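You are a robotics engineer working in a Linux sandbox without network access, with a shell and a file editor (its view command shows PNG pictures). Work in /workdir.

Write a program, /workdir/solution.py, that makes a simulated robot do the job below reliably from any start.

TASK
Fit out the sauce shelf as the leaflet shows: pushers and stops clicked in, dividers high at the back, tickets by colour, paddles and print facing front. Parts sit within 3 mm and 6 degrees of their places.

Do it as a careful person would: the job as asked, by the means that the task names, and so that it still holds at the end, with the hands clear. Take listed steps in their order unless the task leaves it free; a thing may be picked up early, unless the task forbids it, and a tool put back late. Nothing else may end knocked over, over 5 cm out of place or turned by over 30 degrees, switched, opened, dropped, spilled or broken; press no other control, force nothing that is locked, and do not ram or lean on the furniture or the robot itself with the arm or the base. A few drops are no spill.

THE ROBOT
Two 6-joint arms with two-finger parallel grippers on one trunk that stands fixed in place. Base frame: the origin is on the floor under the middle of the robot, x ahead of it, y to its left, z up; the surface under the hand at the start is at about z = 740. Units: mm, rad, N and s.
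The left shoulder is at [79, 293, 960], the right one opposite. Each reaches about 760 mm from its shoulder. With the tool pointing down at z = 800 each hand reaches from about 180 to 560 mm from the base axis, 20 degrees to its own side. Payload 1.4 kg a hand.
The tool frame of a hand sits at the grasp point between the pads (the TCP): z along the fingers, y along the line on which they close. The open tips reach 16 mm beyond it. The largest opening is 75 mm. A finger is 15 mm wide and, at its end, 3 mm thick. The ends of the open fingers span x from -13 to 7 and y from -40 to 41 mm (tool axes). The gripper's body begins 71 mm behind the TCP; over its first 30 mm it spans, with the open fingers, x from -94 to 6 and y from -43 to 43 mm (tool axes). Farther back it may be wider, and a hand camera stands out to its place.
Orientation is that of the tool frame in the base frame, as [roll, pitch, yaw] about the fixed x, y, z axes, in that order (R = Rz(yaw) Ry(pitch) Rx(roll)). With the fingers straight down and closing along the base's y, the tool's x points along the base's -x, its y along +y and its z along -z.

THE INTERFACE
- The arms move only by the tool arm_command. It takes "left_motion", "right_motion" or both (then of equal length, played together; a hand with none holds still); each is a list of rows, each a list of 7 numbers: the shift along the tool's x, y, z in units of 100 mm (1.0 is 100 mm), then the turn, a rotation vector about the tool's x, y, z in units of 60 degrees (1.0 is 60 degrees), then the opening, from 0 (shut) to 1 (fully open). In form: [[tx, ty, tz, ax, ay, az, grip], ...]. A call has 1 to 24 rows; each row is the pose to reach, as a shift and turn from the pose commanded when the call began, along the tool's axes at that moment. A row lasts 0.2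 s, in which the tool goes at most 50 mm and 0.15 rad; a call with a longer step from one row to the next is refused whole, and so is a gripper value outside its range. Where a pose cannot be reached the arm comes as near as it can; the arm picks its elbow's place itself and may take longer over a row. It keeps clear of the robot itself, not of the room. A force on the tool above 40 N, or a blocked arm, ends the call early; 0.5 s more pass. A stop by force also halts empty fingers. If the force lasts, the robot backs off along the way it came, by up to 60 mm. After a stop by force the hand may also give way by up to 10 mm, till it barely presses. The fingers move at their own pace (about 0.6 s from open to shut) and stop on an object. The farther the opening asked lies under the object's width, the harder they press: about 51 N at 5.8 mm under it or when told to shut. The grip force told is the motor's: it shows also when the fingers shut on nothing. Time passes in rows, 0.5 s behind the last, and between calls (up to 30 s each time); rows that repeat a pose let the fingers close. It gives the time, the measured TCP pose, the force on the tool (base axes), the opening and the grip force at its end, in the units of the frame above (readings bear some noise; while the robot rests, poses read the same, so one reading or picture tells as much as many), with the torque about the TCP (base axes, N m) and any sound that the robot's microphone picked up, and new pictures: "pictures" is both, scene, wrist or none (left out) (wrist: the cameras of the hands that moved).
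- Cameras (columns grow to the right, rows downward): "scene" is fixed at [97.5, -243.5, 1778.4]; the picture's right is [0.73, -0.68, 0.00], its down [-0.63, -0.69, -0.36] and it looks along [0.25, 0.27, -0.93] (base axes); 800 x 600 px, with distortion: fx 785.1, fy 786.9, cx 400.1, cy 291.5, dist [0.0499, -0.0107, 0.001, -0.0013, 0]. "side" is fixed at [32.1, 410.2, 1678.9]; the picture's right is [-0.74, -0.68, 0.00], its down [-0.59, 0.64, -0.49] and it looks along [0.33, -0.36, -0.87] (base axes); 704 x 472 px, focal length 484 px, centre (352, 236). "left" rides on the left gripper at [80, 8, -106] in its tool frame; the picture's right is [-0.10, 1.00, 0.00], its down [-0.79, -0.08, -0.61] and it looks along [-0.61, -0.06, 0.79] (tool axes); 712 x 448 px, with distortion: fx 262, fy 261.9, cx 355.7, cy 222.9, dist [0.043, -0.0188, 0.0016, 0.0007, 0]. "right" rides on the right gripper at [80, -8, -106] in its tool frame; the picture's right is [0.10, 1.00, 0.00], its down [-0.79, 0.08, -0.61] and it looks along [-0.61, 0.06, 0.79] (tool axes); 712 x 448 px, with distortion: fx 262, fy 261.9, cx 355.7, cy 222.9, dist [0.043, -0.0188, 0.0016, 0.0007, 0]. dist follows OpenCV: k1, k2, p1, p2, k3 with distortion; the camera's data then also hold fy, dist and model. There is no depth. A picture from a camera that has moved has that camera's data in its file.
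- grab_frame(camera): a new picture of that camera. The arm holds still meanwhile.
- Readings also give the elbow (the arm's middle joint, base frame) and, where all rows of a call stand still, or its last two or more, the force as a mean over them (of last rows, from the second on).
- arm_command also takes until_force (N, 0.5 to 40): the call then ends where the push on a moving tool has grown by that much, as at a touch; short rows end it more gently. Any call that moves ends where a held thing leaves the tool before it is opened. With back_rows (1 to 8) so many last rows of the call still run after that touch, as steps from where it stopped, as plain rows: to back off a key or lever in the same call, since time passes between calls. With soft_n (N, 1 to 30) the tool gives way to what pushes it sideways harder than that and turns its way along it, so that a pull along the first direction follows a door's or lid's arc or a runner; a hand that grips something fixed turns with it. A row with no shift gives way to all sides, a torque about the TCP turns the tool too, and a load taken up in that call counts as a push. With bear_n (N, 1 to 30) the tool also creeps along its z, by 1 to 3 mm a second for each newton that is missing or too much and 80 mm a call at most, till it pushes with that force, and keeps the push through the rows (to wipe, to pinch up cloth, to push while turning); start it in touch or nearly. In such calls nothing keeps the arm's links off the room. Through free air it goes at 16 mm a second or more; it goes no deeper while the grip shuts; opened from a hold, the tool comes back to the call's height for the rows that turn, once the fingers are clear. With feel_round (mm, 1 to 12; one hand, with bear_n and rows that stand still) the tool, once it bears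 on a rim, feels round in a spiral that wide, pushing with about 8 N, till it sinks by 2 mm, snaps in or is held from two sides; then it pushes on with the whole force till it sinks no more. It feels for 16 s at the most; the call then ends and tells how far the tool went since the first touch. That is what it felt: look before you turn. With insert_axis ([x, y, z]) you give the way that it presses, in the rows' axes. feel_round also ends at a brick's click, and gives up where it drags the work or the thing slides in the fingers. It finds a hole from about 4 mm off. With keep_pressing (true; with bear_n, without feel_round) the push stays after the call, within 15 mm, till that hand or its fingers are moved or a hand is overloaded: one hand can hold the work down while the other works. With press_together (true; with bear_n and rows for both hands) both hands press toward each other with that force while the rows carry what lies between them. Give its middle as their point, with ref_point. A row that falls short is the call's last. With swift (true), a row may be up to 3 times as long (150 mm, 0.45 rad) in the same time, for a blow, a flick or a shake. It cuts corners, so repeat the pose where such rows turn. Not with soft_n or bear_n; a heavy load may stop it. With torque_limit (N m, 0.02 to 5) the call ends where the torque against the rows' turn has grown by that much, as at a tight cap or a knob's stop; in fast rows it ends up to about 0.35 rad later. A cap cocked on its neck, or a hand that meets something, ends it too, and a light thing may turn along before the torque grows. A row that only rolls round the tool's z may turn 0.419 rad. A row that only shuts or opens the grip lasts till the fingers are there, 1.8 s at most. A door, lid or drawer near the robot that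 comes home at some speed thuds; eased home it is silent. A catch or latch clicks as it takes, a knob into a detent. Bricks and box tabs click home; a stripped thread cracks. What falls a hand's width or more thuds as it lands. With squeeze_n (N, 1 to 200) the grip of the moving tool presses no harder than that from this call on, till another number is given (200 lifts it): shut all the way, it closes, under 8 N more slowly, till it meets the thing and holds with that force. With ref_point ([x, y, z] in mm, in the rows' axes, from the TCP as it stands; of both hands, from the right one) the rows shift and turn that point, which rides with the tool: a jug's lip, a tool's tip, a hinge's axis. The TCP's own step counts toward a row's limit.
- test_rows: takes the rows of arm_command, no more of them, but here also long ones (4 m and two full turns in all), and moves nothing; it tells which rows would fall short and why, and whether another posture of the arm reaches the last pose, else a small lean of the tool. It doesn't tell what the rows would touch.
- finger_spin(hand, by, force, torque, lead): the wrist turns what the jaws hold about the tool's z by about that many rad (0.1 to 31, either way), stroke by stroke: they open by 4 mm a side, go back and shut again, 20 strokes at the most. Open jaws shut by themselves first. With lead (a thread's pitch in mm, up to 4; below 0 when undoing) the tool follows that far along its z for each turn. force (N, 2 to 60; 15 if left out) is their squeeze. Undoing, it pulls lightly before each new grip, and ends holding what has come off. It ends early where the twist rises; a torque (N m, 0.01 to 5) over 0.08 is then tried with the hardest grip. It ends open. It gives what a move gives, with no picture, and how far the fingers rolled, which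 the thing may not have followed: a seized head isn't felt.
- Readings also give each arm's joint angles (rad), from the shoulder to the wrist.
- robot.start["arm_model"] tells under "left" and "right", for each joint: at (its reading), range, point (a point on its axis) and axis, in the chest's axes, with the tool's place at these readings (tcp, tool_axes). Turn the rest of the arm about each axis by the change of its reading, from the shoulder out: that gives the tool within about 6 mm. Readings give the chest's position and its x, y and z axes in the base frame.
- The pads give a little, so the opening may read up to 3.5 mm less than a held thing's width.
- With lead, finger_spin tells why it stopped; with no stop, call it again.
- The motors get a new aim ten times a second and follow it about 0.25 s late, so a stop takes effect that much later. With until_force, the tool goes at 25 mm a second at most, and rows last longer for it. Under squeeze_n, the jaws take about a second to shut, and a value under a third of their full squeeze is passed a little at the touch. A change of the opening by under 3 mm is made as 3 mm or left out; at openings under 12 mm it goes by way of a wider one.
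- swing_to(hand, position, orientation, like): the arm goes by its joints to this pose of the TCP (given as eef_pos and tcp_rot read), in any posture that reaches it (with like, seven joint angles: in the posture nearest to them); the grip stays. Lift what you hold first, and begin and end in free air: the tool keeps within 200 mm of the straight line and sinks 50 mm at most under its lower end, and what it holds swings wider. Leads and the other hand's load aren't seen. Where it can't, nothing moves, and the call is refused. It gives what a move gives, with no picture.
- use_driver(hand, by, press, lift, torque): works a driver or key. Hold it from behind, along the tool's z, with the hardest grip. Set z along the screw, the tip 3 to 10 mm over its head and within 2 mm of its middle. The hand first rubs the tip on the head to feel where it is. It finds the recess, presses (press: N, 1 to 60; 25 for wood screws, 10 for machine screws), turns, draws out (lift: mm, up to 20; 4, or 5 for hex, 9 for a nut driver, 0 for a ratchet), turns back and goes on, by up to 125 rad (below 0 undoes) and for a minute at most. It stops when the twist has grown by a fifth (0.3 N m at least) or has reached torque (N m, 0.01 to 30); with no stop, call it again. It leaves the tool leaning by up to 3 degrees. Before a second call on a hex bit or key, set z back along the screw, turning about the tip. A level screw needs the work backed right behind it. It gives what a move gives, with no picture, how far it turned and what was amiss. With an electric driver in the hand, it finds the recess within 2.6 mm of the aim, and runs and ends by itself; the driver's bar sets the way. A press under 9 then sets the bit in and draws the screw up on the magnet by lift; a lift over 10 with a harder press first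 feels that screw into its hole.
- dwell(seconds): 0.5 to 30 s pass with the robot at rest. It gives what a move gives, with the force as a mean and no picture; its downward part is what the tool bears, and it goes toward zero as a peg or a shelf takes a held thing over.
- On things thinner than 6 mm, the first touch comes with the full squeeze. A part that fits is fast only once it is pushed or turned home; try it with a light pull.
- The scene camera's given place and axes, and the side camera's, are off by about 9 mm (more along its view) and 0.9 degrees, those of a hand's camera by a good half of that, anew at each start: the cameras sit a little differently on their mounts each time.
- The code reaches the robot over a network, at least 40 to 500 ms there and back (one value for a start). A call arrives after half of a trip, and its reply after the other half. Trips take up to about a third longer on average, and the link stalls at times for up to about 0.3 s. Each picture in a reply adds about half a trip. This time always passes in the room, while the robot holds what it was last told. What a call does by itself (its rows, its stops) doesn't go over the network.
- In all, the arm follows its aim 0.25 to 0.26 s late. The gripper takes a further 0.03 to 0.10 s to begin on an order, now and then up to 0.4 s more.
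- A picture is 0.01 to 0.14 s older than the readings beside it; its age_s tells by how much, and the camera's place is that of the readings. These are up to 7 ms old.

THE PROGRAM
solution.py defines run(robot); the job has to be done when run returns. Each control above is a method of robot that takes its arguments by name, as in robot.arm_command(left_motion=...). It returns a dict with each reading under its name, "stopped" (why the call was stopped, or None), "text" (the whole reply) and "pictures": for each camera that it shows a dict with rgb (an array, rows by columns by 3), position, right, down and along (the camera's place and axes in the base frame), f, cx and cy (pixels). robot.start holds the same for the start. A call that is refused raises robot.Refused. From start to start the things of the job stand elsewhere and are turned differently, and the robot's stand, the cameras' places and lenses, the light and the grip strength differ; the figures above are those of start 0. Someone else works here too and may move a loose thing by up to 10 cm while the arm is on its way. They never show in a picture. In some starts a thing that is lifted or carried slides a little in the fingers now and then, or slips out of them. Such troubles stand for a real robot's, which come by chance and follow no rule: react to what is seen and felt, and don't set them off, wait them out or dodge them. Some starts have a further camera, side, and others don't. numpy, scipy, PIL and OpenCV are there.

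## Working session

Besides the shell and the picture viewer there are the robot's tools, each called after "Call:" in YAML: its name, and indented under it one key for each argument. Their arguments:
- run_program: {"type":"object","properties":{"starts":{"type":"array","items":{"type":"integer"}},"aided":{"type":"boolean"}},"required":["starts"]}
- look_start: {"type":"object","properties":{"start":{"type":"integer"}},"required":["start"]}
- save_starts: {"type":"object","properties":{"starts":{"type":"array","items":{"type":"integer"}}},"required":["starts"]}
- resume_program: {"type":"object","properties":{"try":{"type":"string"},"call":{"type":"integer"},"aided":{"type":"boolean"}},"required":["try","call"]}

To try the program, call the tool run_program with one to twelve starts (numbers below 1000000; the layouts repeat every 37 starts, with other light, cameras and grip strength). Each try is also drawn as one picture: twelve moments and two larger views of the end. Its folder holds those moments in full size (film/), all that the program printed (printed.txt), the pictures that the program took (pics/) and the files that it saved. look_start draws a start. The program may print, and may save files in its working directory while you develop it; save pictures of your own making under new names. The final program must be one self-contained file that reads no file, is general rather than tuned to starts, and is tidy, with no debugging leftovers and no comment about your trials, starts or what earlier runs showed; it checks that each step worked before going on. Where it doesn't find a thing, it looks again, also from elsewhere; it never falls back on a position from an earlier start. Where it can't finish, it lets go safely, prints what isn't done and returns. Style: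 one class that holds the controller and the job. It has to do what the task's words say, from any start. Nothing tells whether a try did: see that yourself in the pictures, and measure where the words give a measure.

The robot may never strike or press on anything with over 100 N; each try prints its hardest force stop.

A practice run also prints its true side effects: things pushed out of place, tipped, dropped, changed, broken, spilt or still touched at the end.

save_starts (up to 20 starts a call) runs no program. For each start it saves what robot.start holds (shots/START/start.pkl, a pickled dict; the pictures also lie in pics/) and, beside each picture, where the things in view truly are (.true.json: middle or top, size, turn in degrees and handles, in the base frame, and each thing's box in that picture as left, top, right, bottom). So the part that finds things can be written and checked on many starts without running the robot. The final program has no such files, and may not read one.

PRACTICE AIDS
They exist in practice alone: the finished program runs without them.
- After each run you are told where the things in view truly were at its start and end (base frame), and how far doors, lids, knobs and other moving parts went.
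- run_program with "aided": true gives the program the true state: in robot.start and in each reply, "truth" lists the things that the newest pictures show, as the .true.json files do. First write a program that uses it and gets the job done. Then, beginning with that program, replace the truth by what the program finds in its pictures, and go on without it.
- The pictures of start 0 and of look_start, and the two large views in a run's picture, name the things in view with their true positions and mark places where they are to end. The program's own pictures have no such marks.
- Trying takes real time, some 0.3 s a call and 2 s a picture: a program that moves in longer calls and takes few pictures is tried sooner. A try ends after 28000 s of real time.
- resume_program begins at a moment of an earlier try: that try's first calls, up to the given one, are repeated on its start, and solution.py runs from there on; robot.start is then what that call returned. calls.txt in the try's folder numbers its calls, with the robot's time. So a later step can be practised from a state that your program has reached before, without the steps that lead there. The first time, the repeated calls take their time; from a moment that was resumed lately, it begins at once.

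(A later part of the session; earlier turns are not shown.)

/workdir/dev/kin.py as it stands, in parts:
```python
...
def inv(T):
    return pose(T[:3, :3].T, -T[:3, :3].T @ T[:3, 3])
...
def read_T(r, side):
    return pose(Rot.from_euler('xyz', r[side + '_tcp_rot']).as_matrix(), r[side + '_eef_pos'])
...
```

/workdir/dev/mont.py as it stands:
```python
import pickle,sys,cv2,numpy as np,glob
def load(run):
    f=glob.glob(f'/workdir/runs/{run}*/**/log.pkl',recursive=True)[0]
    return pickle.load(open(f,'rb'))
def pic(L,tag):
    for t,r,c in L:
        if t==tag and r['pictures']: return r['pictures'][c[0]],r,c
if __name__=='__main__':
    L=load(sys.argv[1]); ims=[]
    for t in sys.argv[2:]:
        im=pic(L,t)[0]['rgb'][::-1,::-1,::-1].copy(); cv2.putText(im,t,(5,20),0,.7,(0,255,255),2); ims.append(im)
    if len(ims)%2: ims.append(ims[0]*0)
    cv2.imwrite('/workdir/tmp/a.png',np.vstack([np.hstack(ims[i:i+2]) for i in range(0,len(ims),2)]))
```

```bash
cd /workdir && python -c "
import pickle,json
s=pickle.load(open('shots/0/start.pkl','rb'))
for k,v in s.items():
    if k=='pictures':
        for c,p in v.items(): print(c,{a:(b if a!='rgb' else b.shape) for a,b in p.items()})
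    elif k!='text': print(k,v)
print(open('shots/0/pics/000_scene.true.json').read()[:2500])
"; ls runs/008_start0 runs/008_start0/*; cat runs/008_start0/calls.txt | cut -c1-200 | head -20
```

```text
stopped None
t 0.0
left_eef_pos [351.9, 182.2, 959.5]
left_tcp_rot [3.136, 0.009, -3.141]
left_contact_force [0.0, 0.7, 1.0]
left_ft_torque [-0.01, -0.02, 0.01]
left_finger_gap 75.0
left_gripper_force 0.1
left_joint angles [0.342, 0.318, 0.0, 1.536, 1.281, 1.58, 0.34]
left_elbow [156.1, 266.1, 1210.9]
right_eef_pos [260.6, -469.2, 1015.2]
right_tcp_rot [-3.129, 0.002, 3.138]
right_contact_force [0.2, 0.6, 0.0]
right_ft_torque [0.0, 0.0, 0.0]
right_finger_gap 75.0
right_gripper_force 0.0
right_joint angles [-0.602, 0.096, 0.0, 1.585, 1.452, 1.58, -0.597]
right_elbow [98.0, -326.2, 1222.8]
chest position [0.1, -0.1, 960.1]
chest axes [[1.0, 0.0004, 0.0], [-0.0004, 1.0, 0.0], [0.0, 0.0, 1.0]]
scene {'position': array([  97.5, -243.5, 1778.4]), 'right': array([ 0.7349, -0.6781,  0.    ]), 'down': array([-0.6321, -0.6851, -0.3621]), 'along': array([ 0.2456,  0.2662, -0.9321]), 'f': 785.1, 'cx': 400.1, 'cy': 291.5, 'fy': 786.9, 'dist': array([ 0.0499, -0.0107,  0.001 , -0.0013,  0.    ]), 'model': 'radial', 'age_s': 0.045, 'rgb': (600, 800, 3)}
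right {'position': array([ 179.9, -475.2, 1120.7]), 'right': array([-0.0938,  0.9955, -0.0127]), 'down': array([0.7859, 0.0818, 0.613 ]), 'along': array([ 0.6112,  0.0475, -0.7901]), 'f': 262.0, 'cx': 355.7, 'cy': 222.9, 'fy': 261.9, 'dist': array([ 0.043 , -0.0188,  0.0016,  0.0007,  0.    ]), 'model': 'radial', 'age_s': 0.033, 'rgb': (448, 712, 3)}
left {'position': array([ 270.9,  190.4, 1065.5]), 'right': array([0.097 , 0.9952, 0.0052]), 'down': array([ 0.7811, -0.0793,  0.6194]), 'along': array([ 0.6169, -0.056 , -0.7851]), 'f': 262.0, 'cx': 355.7, 'cy': 222.9, 'fy': 261.9, 'dist': array([ 0.043 , -0.0188,  0.0016,  0.0007,  0.    ]), 'model': 'radial', 'age_s': 0.035, 'rgb': (448, 712, 3)}
side {'position': array([  32.1,  410.2, 1678.9]), 'right': array([-0.7377, -0.6751,  0.    ]), 'down': array([-0.5898,  0.6445, -0.4867]), 'along': array([ 0.3286, -0.359 , -0.8736]), 'f': 483.9, 'cx': 352.0, 'cy': 236.0, 'age_s': 0.082, 'rgb': (472, 704, 3)}
arm_model {'left': {'at': [0.34139, 0.3173, 0.0, 1.53519, 1.28194, 1.57865, 0.34121], 'range': [[-2.58309, 3.01942], [-1.53589, 2.05949], [0.0, 0.0], [0.03491, 3.05433], [-1.53589, 1.53589], [0.03491, 3.10669], [-2.05949, 2.05949]], 'point': [[60.0, 300.0, -40.9], [78.8, 293.3, 0.0], [78.8, 293.3, 0.0], [156.5, 265.7, 250.8], [393.9, 181.3, 240.3], [431.7, 168.0, 166.6], [394.8, 181.4, 131.0]], 'axis': [[0.0, 0.0, -1.0], [0.3347, 0.9423, 0.0], [0.0, 0.0, 0.0], [0.3347, 0.9423, 0.0], [0.3347, 0.9423, 0.0], [0.9423, -0.3347, 0.0072], [-0.0094, -0.0051, 0.9999]], 'slides': [False, False, False, False, False, False, False], 'tcp': [352.0, 182.0, -0.4], 'tool_axes': [[-1.0, 0.0001, -0.0094], [0.0001, 1.0, 0.0051], [0.0094, 0.0051, -0.9999]]}, 'right': {'at': [-0.60179, 0.09617, 0.0, 1.58511, 1.45211, 1.57935, -0.5976], 'range':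 [[-2.58309, 3.01942], [-1.53589, 2.05949], [0.0, 0.0], [0.03491, 3.05433], [-1.53589, 1.53589], [0.03491, 3.10669], [-2.05949, 2.05949]], 'point': [[60.0, -300.0, -40.9], [76.5, -311.3, 0.0], [76.5, -311.3, 0.0], [97.4, -325.6, 262.8], [303.6, -467.3, 295.4], [336.6, -490.0, 221.8], [304.1, -468.0, 186.1]], 'axis': [[0.0, 0.0, 1.0], [0.5662, 0.8243, 0.0], [0.0, 0.0, 0.0], [0.5662, 0.8243, 0.0], [0.5662, 0.8243, 0.0], [-0.8243, 0.5661, -0.0083], [0.002, -0.0117, -0.9999]], 'slides': [False, False, False, False, False, False, False], 'tcp': [260.4, -469.4, 55.1], 'tool_axes': [[-1.0, 0.0042, -0.0021], [0.0042, 0.9999, -0.0117], [0.002, -0.0117, -0.9999]]}}
{"time_s": 0.0, "things": [{"name": "lane divider", "centre": [400.0, 281.0, 775.0], "size": [5.0, 208.0, 68.0], "yaw": -90.0, "tilt": 0, "foot_top_z": [741.0, 809.0], "box": [246, 124, 356, 212]}, {"name": "lane divider", "centre": [400.0, 323.0, 775.0], "size": [5.0, 208.0, 68.0], "yaw": -90.0, "tilt": 0, "foot_top_z": [741.0, 809.0], "box": [228, 129, 307, 193]}, {"name": "lane divider", "centre": [400.0, 365.0, 775.0], "size": [5.0, 208.0, 68.0], "yaw": -90.0, "tilt": 0, "foot_top_z": [741.0, 809.0], "box": [209, 117, 277, 174]}, {"name": "lane divider", "centre": [400.0, 407.0, 775.0], "size": [5.0, 208.0, 68.0], "yaw": -90.0, "tilt": 0, "foot_top_z": [741.0, 809.0], "box": [192, 53, 300, 156]}, {"name": "marinara ticket", "centre": [465.0, -283.0, 758.0], "size": [56.0, 5.0, 36.0], "yaw": -90.0, "tilt": 0, "foot_top_z": [740.0, 776.0], "box": [599, 394, 638, 432]}, {"name": "pesto ticket", "centre": [525.0, -283.0, 758.0], "size": [56.0, 5.0, 36.0], "yaw": -90.0, "tilt": 0, "foot_top_z": [740.0, 776.0], "box": [629, 365, 669, 402]}, {"name": "alfredo ticket", "centre": [405.0, -283.0, 758.0], "size": [56.0, 5.0, 36.0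], "yaw": -90.0, "tilt": 0, "foot_top_z": [740.0, 776.0], "box": [567, 426, 607, 464]}, {"name": "header sign", "centre": [400.0, 453.0, 800.0], "size": [200.0, 10.0, 120.0], "yaw": 0.0, "tilt": 0, "foot_top_z": [740.0, 860.0], "box": [158, 44, 281, 134]}, {"name": "pusher", "centre": [302.0, -149.0, 769.0], "size": [52.0, 39.0, 58.0], "yaw": -97.0, "tilt": 0, "foot_top_z": [740.0, 798.0], "box": [434, 402, 476, 449]}, {"name": "front stop", "centre": [405.0, -187.0, 766.0], "size": [60.0, 5.0, 52.0], "yaw": -90.0, "tilt": 0, "foot_top_z": [740.0, 792.0], "box": [515, 368, 555, 411]}, {"name": "pusher", "centre": [259.0, -238.0, 769.0], "size": [52.0, 39.0, 58.0], "yaw": -63.0, "tilt": 0, "foot_top_z": [740.0, 798.0], "box": [457, 478, 501, 521]}, {"name": "front stop", "centre": [465.0, -187.0, 766.0], "size": [60.0, 5.0, 52.0], "yaw": -90.0, "tilt": 0, "foot_top_z": [740.0, 792.0], "box": [545, 339, 586, 381]}, {"name": "pusher", "centre": [307.0, -332.0, 759.0], "size": [52.0, 39.0, 58.0], "yaw": -147.0, "tilt": 90, "foot_top_z": [740.0, 779.0], "box": [534, 502, 592, 556]}, {"name": "front stop", "centre": [525.0, -187.0, 766.0], "size": [60.0, 5.0, 52.0], "yaw": -90.0, "tilt": 0, "foot_top_z": [740.0, 792.0], "box": [575, 310, 617, 352]}, {"name": "sauce shelf", "centre": [410.0, 60.0, 752.0], "size": [300.0, 230.0, 24.0], "yaw": -90
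runs/008_start0/calls.txt
runs/008_start0/film.png
runs/008_start0/log.pkl
runs/008_start0/printed.txt
runs/008_start0/solution.py

runs/008_start0:
calls.txt
film
film.png
log.pkl
pics
printed.txt
solution.py

runs/008_start0/film:
00_0s.png
01_5s.png
02_16s.png
03_21s.png
04_27s.png
05_33s.png
06_44s.png
07_49s.png
08_55s.png
09_61s.png
10_71s.png
11_73s.png

runs/008_start0/pics:
000_left.json
000_left.png
000_right.json
000_right.png
000_scene.json
000_scene.png
000_side.json
000_side.png
1 2.0 s arm_command
2 3.8 s arm_command
3 3.9 s test_rows
4 3.9 s test_rows
5 4.0 s test_rows
6 4.1 s test_rows
7 4.2 s test_rows
8 4.2 s test_rows
9 4.3 s test_rows
10 4.4 s test_rows
11 4.5 s test_rows
12 4.5 s test_rows
13 4.6 s test_rows
14 4.9 s test_rows
15 4.9 s test_rows
16 5.0 s test_rows
17 5.1 s test_rows
18 5.2 s test_rows
19 5.2 s test_rows
20 5.3 s test_rows
```

```bash
cd /workdir && python -c "
import sys; sys.path.insert(0,'dev')
from mont import *
L=load('004')
for t,r,c in L:
    if r['pictures'] and c: print(t,c[0],r[c[0]+'_eef_pos'],r[c[0]+'_tcp_rot'])
print(L[3][1]['text'])
print([k for k in L[3][1]])
"; ls pics
```

```text
rackL1 left [401.2, 341.4, 906.0] [3.133, 0.189, -3.138]
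rackL2 left [301.9, 299.8, 859.3] [-3.135, 0.166, 3.138]
rackL3 left [399.4, 199.2, 831.0] [-3.136, 0.34, -1.742]
rackL4 left [398.7, 327.9, 867.5] [3.128, 0.349, -1.745]
shelfL1 left [402.4, 81.7, 882.0] [3.14, 0.011, -3.134]
shelfL2 left [342.1, 100.8, 794.8] [3.129, -0.009, 3.136]
shelfL3 left [456.2, 99.3, 812.3] [-3.136, 0.255, 3.14]
leaf1 left [534.5, 99.2, 867.1] [3.134, 0.573, 3.138]
leaf2 left [538.5, -50.4, 883.1] [-3.133, 0.787, 2.97]
push1 right [322.0, -260.5, 903.3] [3.137, 0.009, -3.14]
push2 right [322.9, -332.3, 832.8] [-3.14, 0.011, 3.138]
push3 right [283.1, -239.7, 839.7] [3.136, 0.004, -3.136]
push4 right [299.0, -201.4, 839.7] [-3.142, 0.005, -1.757]
push5 right [289.5, -290.3, 839.0] [-3.134, -0.004, 1.925]
push6 right [330.0, -379.1, 828.8] [3.132, -0.002, -1.574]
rackR1 right [438.9, -235.7, 872.3] [3.134, 0.18, -3.14]
rackR2 right [399.3, -233.3, 827.5] [3.135, 0.424, -3.14]
shelfR1 right [402.5, 16.8, 884.9] [3.141, 0.185, -3.138]
shelfR2 right [338.1, -2.5, 795.8] [-3.131, 0.162, -3.138]
shelfR3 right [453.9, -0.2, 814.1] [3.131, 0.424, 3.138]
shelfR4 right [400.8, -41.9, 821.8] [3.138, 0.162, -1.934]
half right [400.1, -42.1, 823.5] [3.142, 0.164, -1.925]
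shut right [399.0, -43.0, 823.5] [3.136, 0.16, -1.927]
hand1 left [326.1, 132.5, 957.2] [-3.119, 0.946, 1.598]
hand2 left [327.3, 190.9, 957.0] [-3.133, 0.945, 1.578]
t: 6.3
left_eef_pos: [399.4, 199.2, 831.0]
left_tcp_rot: [-3.136, 0.34, -1.742]
left_contact_force: [-4.6, 3.2, -0.8]
left_ft_torque: [-0.04, -0.06, -0.03]
left_finger_gap: 75.0
left_gripper_force: 0.1
left_joint angles: [0.328, 0.459, 0.0, 1.848, 0.883, 1.908, 1.735]
left_elbow: [190.1, 255.9, 1197.0]
right_eef_pos: [260.5, -469.2, 1015.2]
right_tcp_rot: [-3.129, 0.002, 3.138]
right_contact_force: [0.1, 0.2, -0.2]
right_ft_torque: [0.01, 0.02, 0.0]
right_finger_gap: 75.0
right_gripper_force: 0.0
right_joint angles: [-0.6, 0.096, 0.0, 1.585, 1.452, 1.58, -0.597]
right_elbow: [96.9, -326.1, 1223.1]
left joints allow a turn about the tool's z of: [4.014, -0.175]
chest position: [0.1, -0.1, 960.1]
chest axes: [[1.0, 0.0, 0.0], [0.0, 1.0, 0.0], [0.0, 0.0, 1.0]]
['stopped', 'text', 't', 'left_eef_pos', 'left_tcp_rot', 'left_contact_force', 'left_ft_torque', 'left_finger_gap', 'left_gripper_force', 'left_joint angles', 'left_elbow', 'right_eef_pos', 'right_tcp_rot', 'right_contact_force', 'right_ft_torque', 'right_finger_gap', 'right_gripper_force', 'right_joint angles', 'right_elbow', "left joints allow a turn about the tool's z of", 'chest position', 'chest axes', 'truth', 'pictures']
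```

```bash
cd /workdir && python dev/mont.py 004 rackL2 rackL3 shelfL2 shelfR3 push2 rackR2 && cp tmp/a.png tmp/b.png && python dev/mont.py 004 leaf1 leaf2 push4 push6 half shut
```

```text
(no output)
```

View /workdir/tmp/b.png

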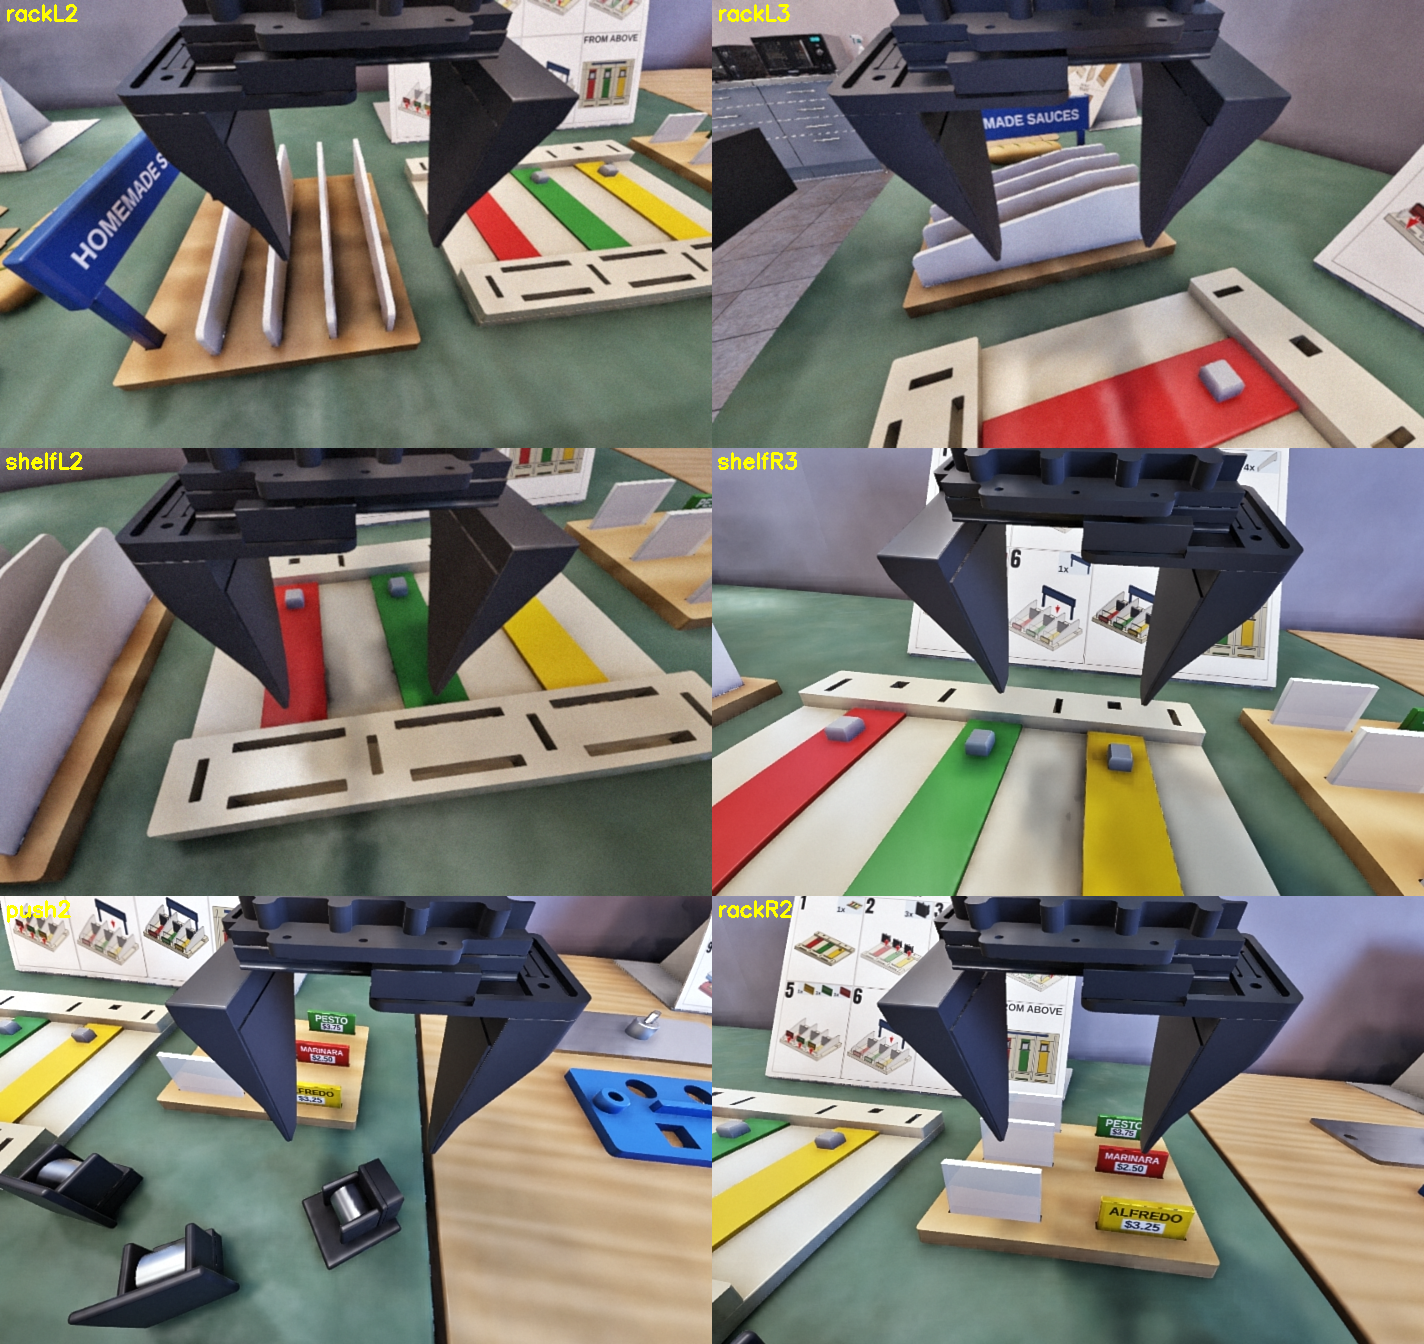

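View /workdir/tmp/a.png

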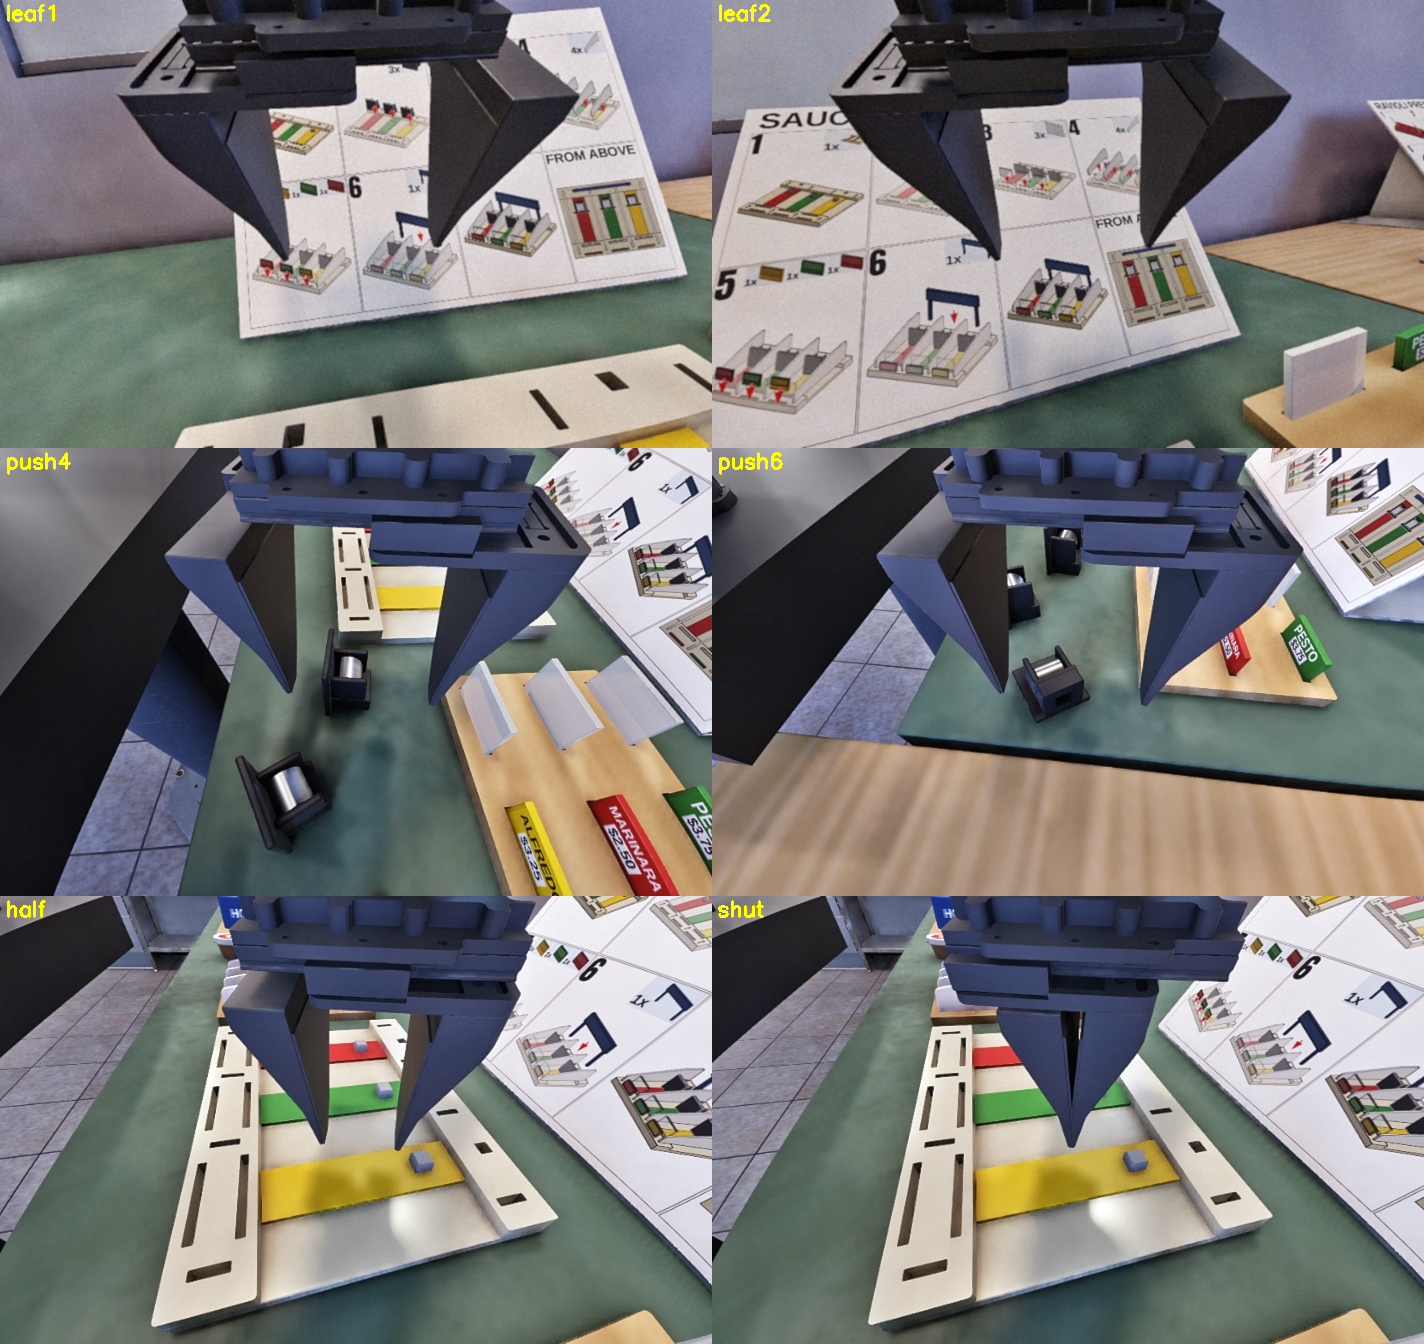

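```bash
mkdir -p /workdir/src && cd /workdir && df -h . | tail -1 && du -sh runs shots && cat > src/a_geometry.py <<'EOF'
"""Fits out the sauce shelf in the leaflet's order: pushers, stops, dividers, tickets, header.

One Kalman filter holds the errors of both arms, the cameras' mounts and the pose of every thing.
Each picture refines it by fitting the things' outlines to the edges seen.  Lengths are in mm.
"""
import itertools
from types import SimpleNamespace as Record

import cv2
import numpy as np
from numpy.linalg import inv, norm
from scipy.spatial import ConvexHull
from scipy.spatial.transform import Rotation


# ---------------------------------------------------------------- poses

def pose(x=0., y=0., z=0., yaw=0., pitch=0., roll=0.):
    """A 4x4 pose from a place and angles in degrees."""
    T = np.eye(4)
    T[:3, :3] = Rotation.from_euler("xyz", [roll, pitch, yaw], degrees=True).as_matrix()
    T[:3, 3] = x, y, z
    return T


def step_pose(step):
    """The pose for a shift and a rotation vector."""
    T = np.eye(4)
    T[:3, :3] = cv2.Rodrigues(np.array(step[3:], float))[0]
    T[:3, 3] = step[:3]
    return T


def pose_step(T):
    return np.r_[T[:3, 3], Rotation.from_matrix(T[:3, :3]).as_rotvec()]


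def adjoint(T):
    """Turns a small step in the frame T into the same step in T's parent frame."""
    A = np.zeros((6, 6))
    A[:3, :3] = A[3:, 3:] = T[:3, :3]
    A[:3, 3:] = np.cross(T[:3, 3], T[:3, :3].T).T
    return A


def carry(T, points):
    return np.asarray(points, float) @ T[:3, :3].T + T[:3, 3]


def unit(v):
    return v / (norm(v, axis=-1, keepdims=True) + 1e-9)


def spread(x, y, z, roll, pitch, yaw):
    """The covariance of a pose from its deviations in mm and degrees."""
    return np.diag(np.r_[x, y, z, np.radians([roll, pitch, yaw])] ** 2)


# ---------------------------------------------------------------- arm kinematics

STIFFNESS = np.array([80., 80., 80., 10., 10., 10.])       # of the joints' servos, N m / rad
FRICTION = np.array([4.5, 15., 11., 10., 6., 6.]) / 1000   # how far a joint trails its aim, rad
LINK_MASSES = (0., 1.4, .9, .45, .4, .7)                   # kg
JOINT_AXES = np.eye(3)[[2, 1, 1, 1, 0, 2]]


def arm_chain(model, chest):
    """Link lengths and joint ranges of an arm, with all angles zero when it points straight up."""
    moving = [i for i, axis in enumerate(model["axis"]) if norm(axis) > .5]
    points, axes, at, ranges = (np.array(model[key])[moving] for key in ("point", "axis", "at", "range"))
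    tool = pose(*np.add(model["tcp"], chest))
    tool[:3, :3] = Rotation.from_matrix(np.transpose(model["tool_axes"])).as_matrix()
    points = points + chest
    wrist = points[5] + axes[5] * ((points[4] - points[5]) @ axes[5])
    links = np.zeros((6, 3))
    links[0, 0] = norm((points[1] - points[0])[:2])
    links[1:4, 2] = norm(np.diff([*points[1:4], wrist], axis=0), axis=1)
    links[5] = (tool[:3, 3] - wrist) @ tool[:3, :3]
    chain = Record(origin=np.r_[points[0, :2], points[1, 2]], links=links)
    q = joint_angles(chain, tool)
    sense = np.sign((forward(chain, q)[1][3:].T * axes).sum(1))
    chain.low, chain.high = np.sort(q[:, None] + sense[:, None] * (ranges - at[:, None])).T
    chain.low[2] = max(chain.low[2], .1)
    return chain


def forward(chain, q):
    """The tool's pose, the joints' twists (6x6) and the torques that gravity puts on the joints."""
    T, origins, axes = pose(*chain.origin), [chain.origin], []
    for axis, angle, link in zip(JOINT_AXES, q, chain.links):
        axes.append(T[:3, :3] @ axis)
        T[:3, :3] = T[:3, :3] @ cv2.Rodrigues(axis * angle)[0]
        T[:3, 3] += T[:3, :3] @ link
        origins.append(T[:3, 3].copy())
    origins = np.array(origins)
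    twists = np.c_[np.cross(origins[:6], axes), axes].T
    weights = np.outer(LINK_MASSES, [0, 0, -9.81e-3])
    loads = np.c_[weights, np.cross((origins[:6] + origins[1:]) / 2, weights)]
    return T, twists, np.tril(loads @ twists).sum(0)


def joint_angles(chain, T):
    """The joint angles, elbow up, for one tool pose or many; out of reach the elbow comes out straight."""
    R = T[..., :3, :3]
    x, y, z = np.moveaxis(T[..., :3, 3] - R @ chain.links[5] - chain.origin, -1, 0)
    upper, fore, last = chain.links[1:4, 2]
    swing = np.arctan2(y, x)
    cos, sin = np.cos(swing)[..., None], np.sin(swing)[..., None]
    ahead, aside, up = cos * R[..., 0, :] + sin * R[..., 1, :], cos * R[..., 1, :] - sin * R[..., 0, :], R[..., 2, :]
    lean = np.arctan2(ahead[..., 2], up[..., 2]) % (2 * np.pi)
    hinge = np.cos(lean)[..., None] * ahead - np.sin(lean)[..., None] * up
    out, rise = np.hypot(x, y) - chain.links[0, 0] - last * np.sin(lean), z - last * np.cos(lean)
    elbow = np.arccos(np.clip((out ** 2 + rise ** 2 - upper ** 2 - fore ** 2) / (2 * upper * fore), -1, 1))
    shoulder = np.arctan2(out, rise) - np.arctan2(fore * np.sin(elbow), upper + fore * np.cos(elbow))
    return np.stack([swing, shoulder, elbow, lean - shoulder - elbow, -np.arcsin(np.clip(aside[..., 2], -1, 1)),
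                     np.arctan2(-hinge[..., 1], hinge[..., 0])], -1)

EOF
cat > tmp/u1.py <<'EOF'
import sys,pickle; sys.path[:0]=['src','dev']
from a_geometry import *
from mont import load
from kin import read_T, read_q
np.set_printoptions(precision=2,suppress=True,linewidth=180)
for i in range(0,40,4):
    s=pickle.load(open(f'shots/{i}/start.pkl','rb'))
    print(i,s['left_eef_pos'],s['left_tcp_rot'],s['right_eef_pos'],s['right_tcp_rot'],s['chest position'],s['pictures']['scene']['position'])
for run in ('009_start6','009_start14'):
  L=load(run); st=L[0][1]
  for side in ('left','right'):
    ch=arm_chain(st['arm_model'][side],st['chest position']); T0=read_T(st,side)
    if run=='009_start6': print(ch, forward(ch,joint_angles(ch,T0))[0]-T0)
    for mode in (0,1):
        C0=T0.copy()
        if mode: C0[:3,:3]=np.diag([-1,1,-1.])
        E=C0@inv(T0); Q=[];S=[];G=[];Wr=[]
        for t,r,c in L[1:]:
            if c[0]!=side: continue
            q=joint_angles(ch,read_T(r,side)); Q.append(q); S.append(joint_angles(ch,E@c[1])-q); T,tw,g=forward(ch,q); G.append(g)
            f=np.array(r[side+'_contact_force'])/1000; Wr.append(-tw.T@np.r_[f,np.cross(T[:3,3],f)+r[side+'_ft_torque']]/STIFFNESS)
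        Q,S,G,Wr=map(np.array,(Q,S,G,Wr)); D=np.diff(Q,axis=0); S=S[1:]*1000; G=G[1:]; Wr=Wr[1:]*1000
        o=[]
        for j in range(6):
            ok=np.abs(D[:,j])>.08; A=np.c_[np.ones(len(D)),np.sign(D[:,j]),G[:,j]-G[:,j].mean()][ok]; x=np.linalg.lstsq(A,S[ok,j],rcond=1e-3)[0]; o.append('%5.1f %4.1f %5.1f (%.1f)'%(*x,np.median(np.abs(A@x-S[ok,j]))*1.5))
        print(run[-3:],side[0],mode,' | '.join(o)); print('     slack-wrench',(S-Wr).mean(0),(S-Wr).std(0))
EOF
OMP_NUM_THREADS=1 python tmp/u1.py
```

```text
/dev/vda        252G  2.1G   80G   3% /
364M	runs
254M	shots
0 [351.9, 182.2, 959.5] [3.136, 0.009, -3.141] [260.6, -469.2, 1015.2] [-3.129, 0.002, 3.138] [0.1, -0.1, 960.1] [  97.5 -243.5 1778.4]
4 [294.6, 413.7, 957.8] [-3.142, 0.004, -3.136] [272.6, -577.0, 960.0] [-3.124, 0.0, 3.138] [0.0, 0.0, 960.0] [ 266.6  157.3 1857.6]
8 [274.0, 18.9, 960.1] [-3.138, 0.014, 3.137] [355.4, -327.2, 958.3] [3.133, 0.003, -3.129] [-0.1, 0.1, 959.9] [ 167.   118.1 1748. ]
12 [280.1, 439.9, 1015.2] [3.128, 0.002, -3.136] [244.9, -485.5, 976.2] [-3.126, 0.0, 3.134] [-0.0, 0.1, 959.9] [ 242.   -52.  1862.7]
16 [288.3, 422.9, 955.9] [3.131, -0.005, -3.139] [231.1, -497.6, 991.6] [-3.124, 0.002, 3.136] [-0.0, 0.0, 959.9] [ 321.6  285.2 1835.1]
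20 [250.4, 107.4, 1021.2] [-3.131, 0.0, 3.138] [262.9, -466.3, 957.0] [-3.129, 0.002, 3.138] [-0.0, 0.0, 960.0] [ 165.7  248.  1786.3]
24 [314.2, 116.4, 959.0] [3.137, 0.011, 3.138] [262.3, -465.3, 956.6] [-3.133, 0.0, 3.136] [-0.1, -0.0, 960.1] [ 357.    57.5 1860.6]
28 [293.2, 408.2, 957.7] [3.133, -0.014, 3.142] [218.9, -510.8, 957.7] [-3.128, -0.002, 3.14] [0.0, -0.0, 960.0] [ 269.1 -177.2 1853.5]
32 [321.7, 84.9, 959.9] [-3.129, 0.004, 3.138] [245.7, -482.5, 1021.4] [-3.133, 0.003, 3.14] [0.1, -0.0, 960.0] [ 152.3   55.9 1808. ]
36 [292.4, 416.5, 956.5] [3.128, -0.005, -3.137] [273.6, -576.1, 959.1] [-3.126, 0.0, 3.135] [-0.1, 0.2, 960.0] [ 267.3 -212.8 1884.8]
namespace(origin=array([ 60. , 300.1, 959.9]), links=array([[ 20.01,   0.  ,   0.  ],
       [  0.  ,   0.  , 264.02],
       [  0.  ,   0.  , 252.21],
       [  0.  ,   0.  ,  74.04],
       [  0.  ,   0.  ,   0.  ],
       [ 44.01,  -0.07, 166.24]]), low=array([-3.02, -1.54,  0.1 , -1.3 , -1.54, -2.06]), high=array([2.58, 2.06, 2.81, 1.78, 1.54, 2.06])) [[-0. -0. -0.  0.]
 [-0.  0.  0. -0.]
 [ 0.  0. -0. -0.]
 [ 0.  0.  0.  0.]]
rt6 l 0  -0.1  2.9   0.0 (3.3) |   1.3 13.6  -1.4 (4.5) |  -2.6  5.1  -0.2 (6.8) |  -0.5  7.4   4.9 (4.4) |  -0.4  6.5  -6.5 (2.5) |  -0.5  6.1  17.2 (4.2)
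     slack-wrench [-0.72  6.89  5.97 57.98  3.47 -3.55] [  5.12  18.2   18.94 131.56  17.56  17.36]
rt6 l 1  -1.9  2.2   0.0 (3.8) |   8.2 14.1   0.7 (3.6) | -13.3  6.4  -1.7 (5.3) |  13.8  7.2   4.5 (4.7) |  -9.0  6.3   0.1 (2.4) |  -5.5  6.8  33.1 (3.9)
     slack-wrench [-2.24 14.   -4.54 72.13 -5.32 -7.64] [  5.02  19.82  17.98 131.5   16.8   17.61]
namespace(origin=array([  60. , -299.9,  959.9]), links=array([[ 19.99,   0.  ,   0.  ],
       [  0.  ,   0.  , 264.02],
       [  0.  ,   0.  , 252.18],
       [  0.  ,   0.  ,  74.  ],
       [  0.  ,   0.  ,   0.  ],
       [ 44.  ,  -0.01, 166.37]]), low=array([-2.58, -1.54,  0.1 , -1.3 , -1.54, -2.06]), high=array([3.02, 2.06, 2.81, 1.78, 1.54, 2.06])) [[-0. -0. -0. -0.]
 [-0.  0.  0.  0.]
 [ 0.  0. -0.  0.]
 [ 0.  0.  0.  0.]]
rt6 r 0   0.0  0.7   0.0 (3.5) |  -2.3 14.8  -3.7 (8.1) |   0.3  8.9  13.7 (8.6) |  -3.3  6.0  -9.9 (7.5) |   1.3  7.1 -28.1 (3.5) |   0.2  4.1  74.2 (4.6)
     slack-wrench [ 0.6   2.55  0.56  4.15 -1.03  0.57] [  4.09  21.97  19.06 145.78  13.18  19.44]
rt6 r 1   1.1  1.3   0.0 (2.5) | -10.1 15.0  -5.9 (10.3) |  -0.5  8.3  15.6 (10.7) |   3.0  5.9  -9.3 (6.5) |  -7.8  7.1 -30.6 (3.6) |  -1.3  3.8 105.2 (5.0)
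     slack-wrench [ 1.92 -5.1   0.01 10.63 -9.89 -0.25] [  4.12  23.23  18.96 145.62  12.99  19.49]
t14 l 0  -0.7  3.7   0.0 (3.5) |  -1.5 16.4  -2.2 (7.2) |   0.2 10.4  18.2 (7.7) |   5.6  6.4 -42.7 (6.6) |  -0.8  5.2 -12.2 (3.1) |  -1.2  4.9 -17.8 (3.1)
     slack-wrench [ 1.45  7.2   6.18 51.94  1.48  3.14] [  4.1   26.27  20.57 174.9   17.91  20.45]
t14 l 1   0.6  4.1   0.0 (3.1) | -10.9 16.5  -2.9 (8.4) |   0.7 10.4  16.2 (7.6) |   4.2  6.4 -42.5 (6.5) |   1.3  5.2 -22.7 (3.3) |  -0.7  5.2 -42.4 (4.0)
     slack-wrench [ 2.72 -2.23  6.73 50.53  4.18  3.39] [  4.22  26.26  20.49 174.96  18.64  20.22]
t14 r 0   1.1  2.5   0.0 (2.7) |   3.5 12.6  -1.2 (9.5) |  -3.9  7.9   6.7 (6.1) |   0.0  5.5  -5.7 (3.4) |   0.3  6.9  -0.9 (1.7) |   1.0  5.9 -40.6 (3.6)
     slack-wrench [ 0.7   7.17 -2.1   7.76 -1.53 -1.99] [  6.04  21.73  19.72 159.45  12.3   20.16]
t14 r 1   1.0  3.5   0.0 (2.9) | -11.9 13.5  -3.7 (12.9) |  -8.8  7.9   8.3 (6.4) |  13.0  5.4  -5.2 (2.6) | -12.8  7.6  -0.7 (2.5) |  -1.1  5.8   5.5 (5.6)
     slack-wrench [  0.85  -8.51  -6.7   20.95 -14.66  -3.31] [  6.58  23.69  19.26 159.41  12.51  20.13]
```

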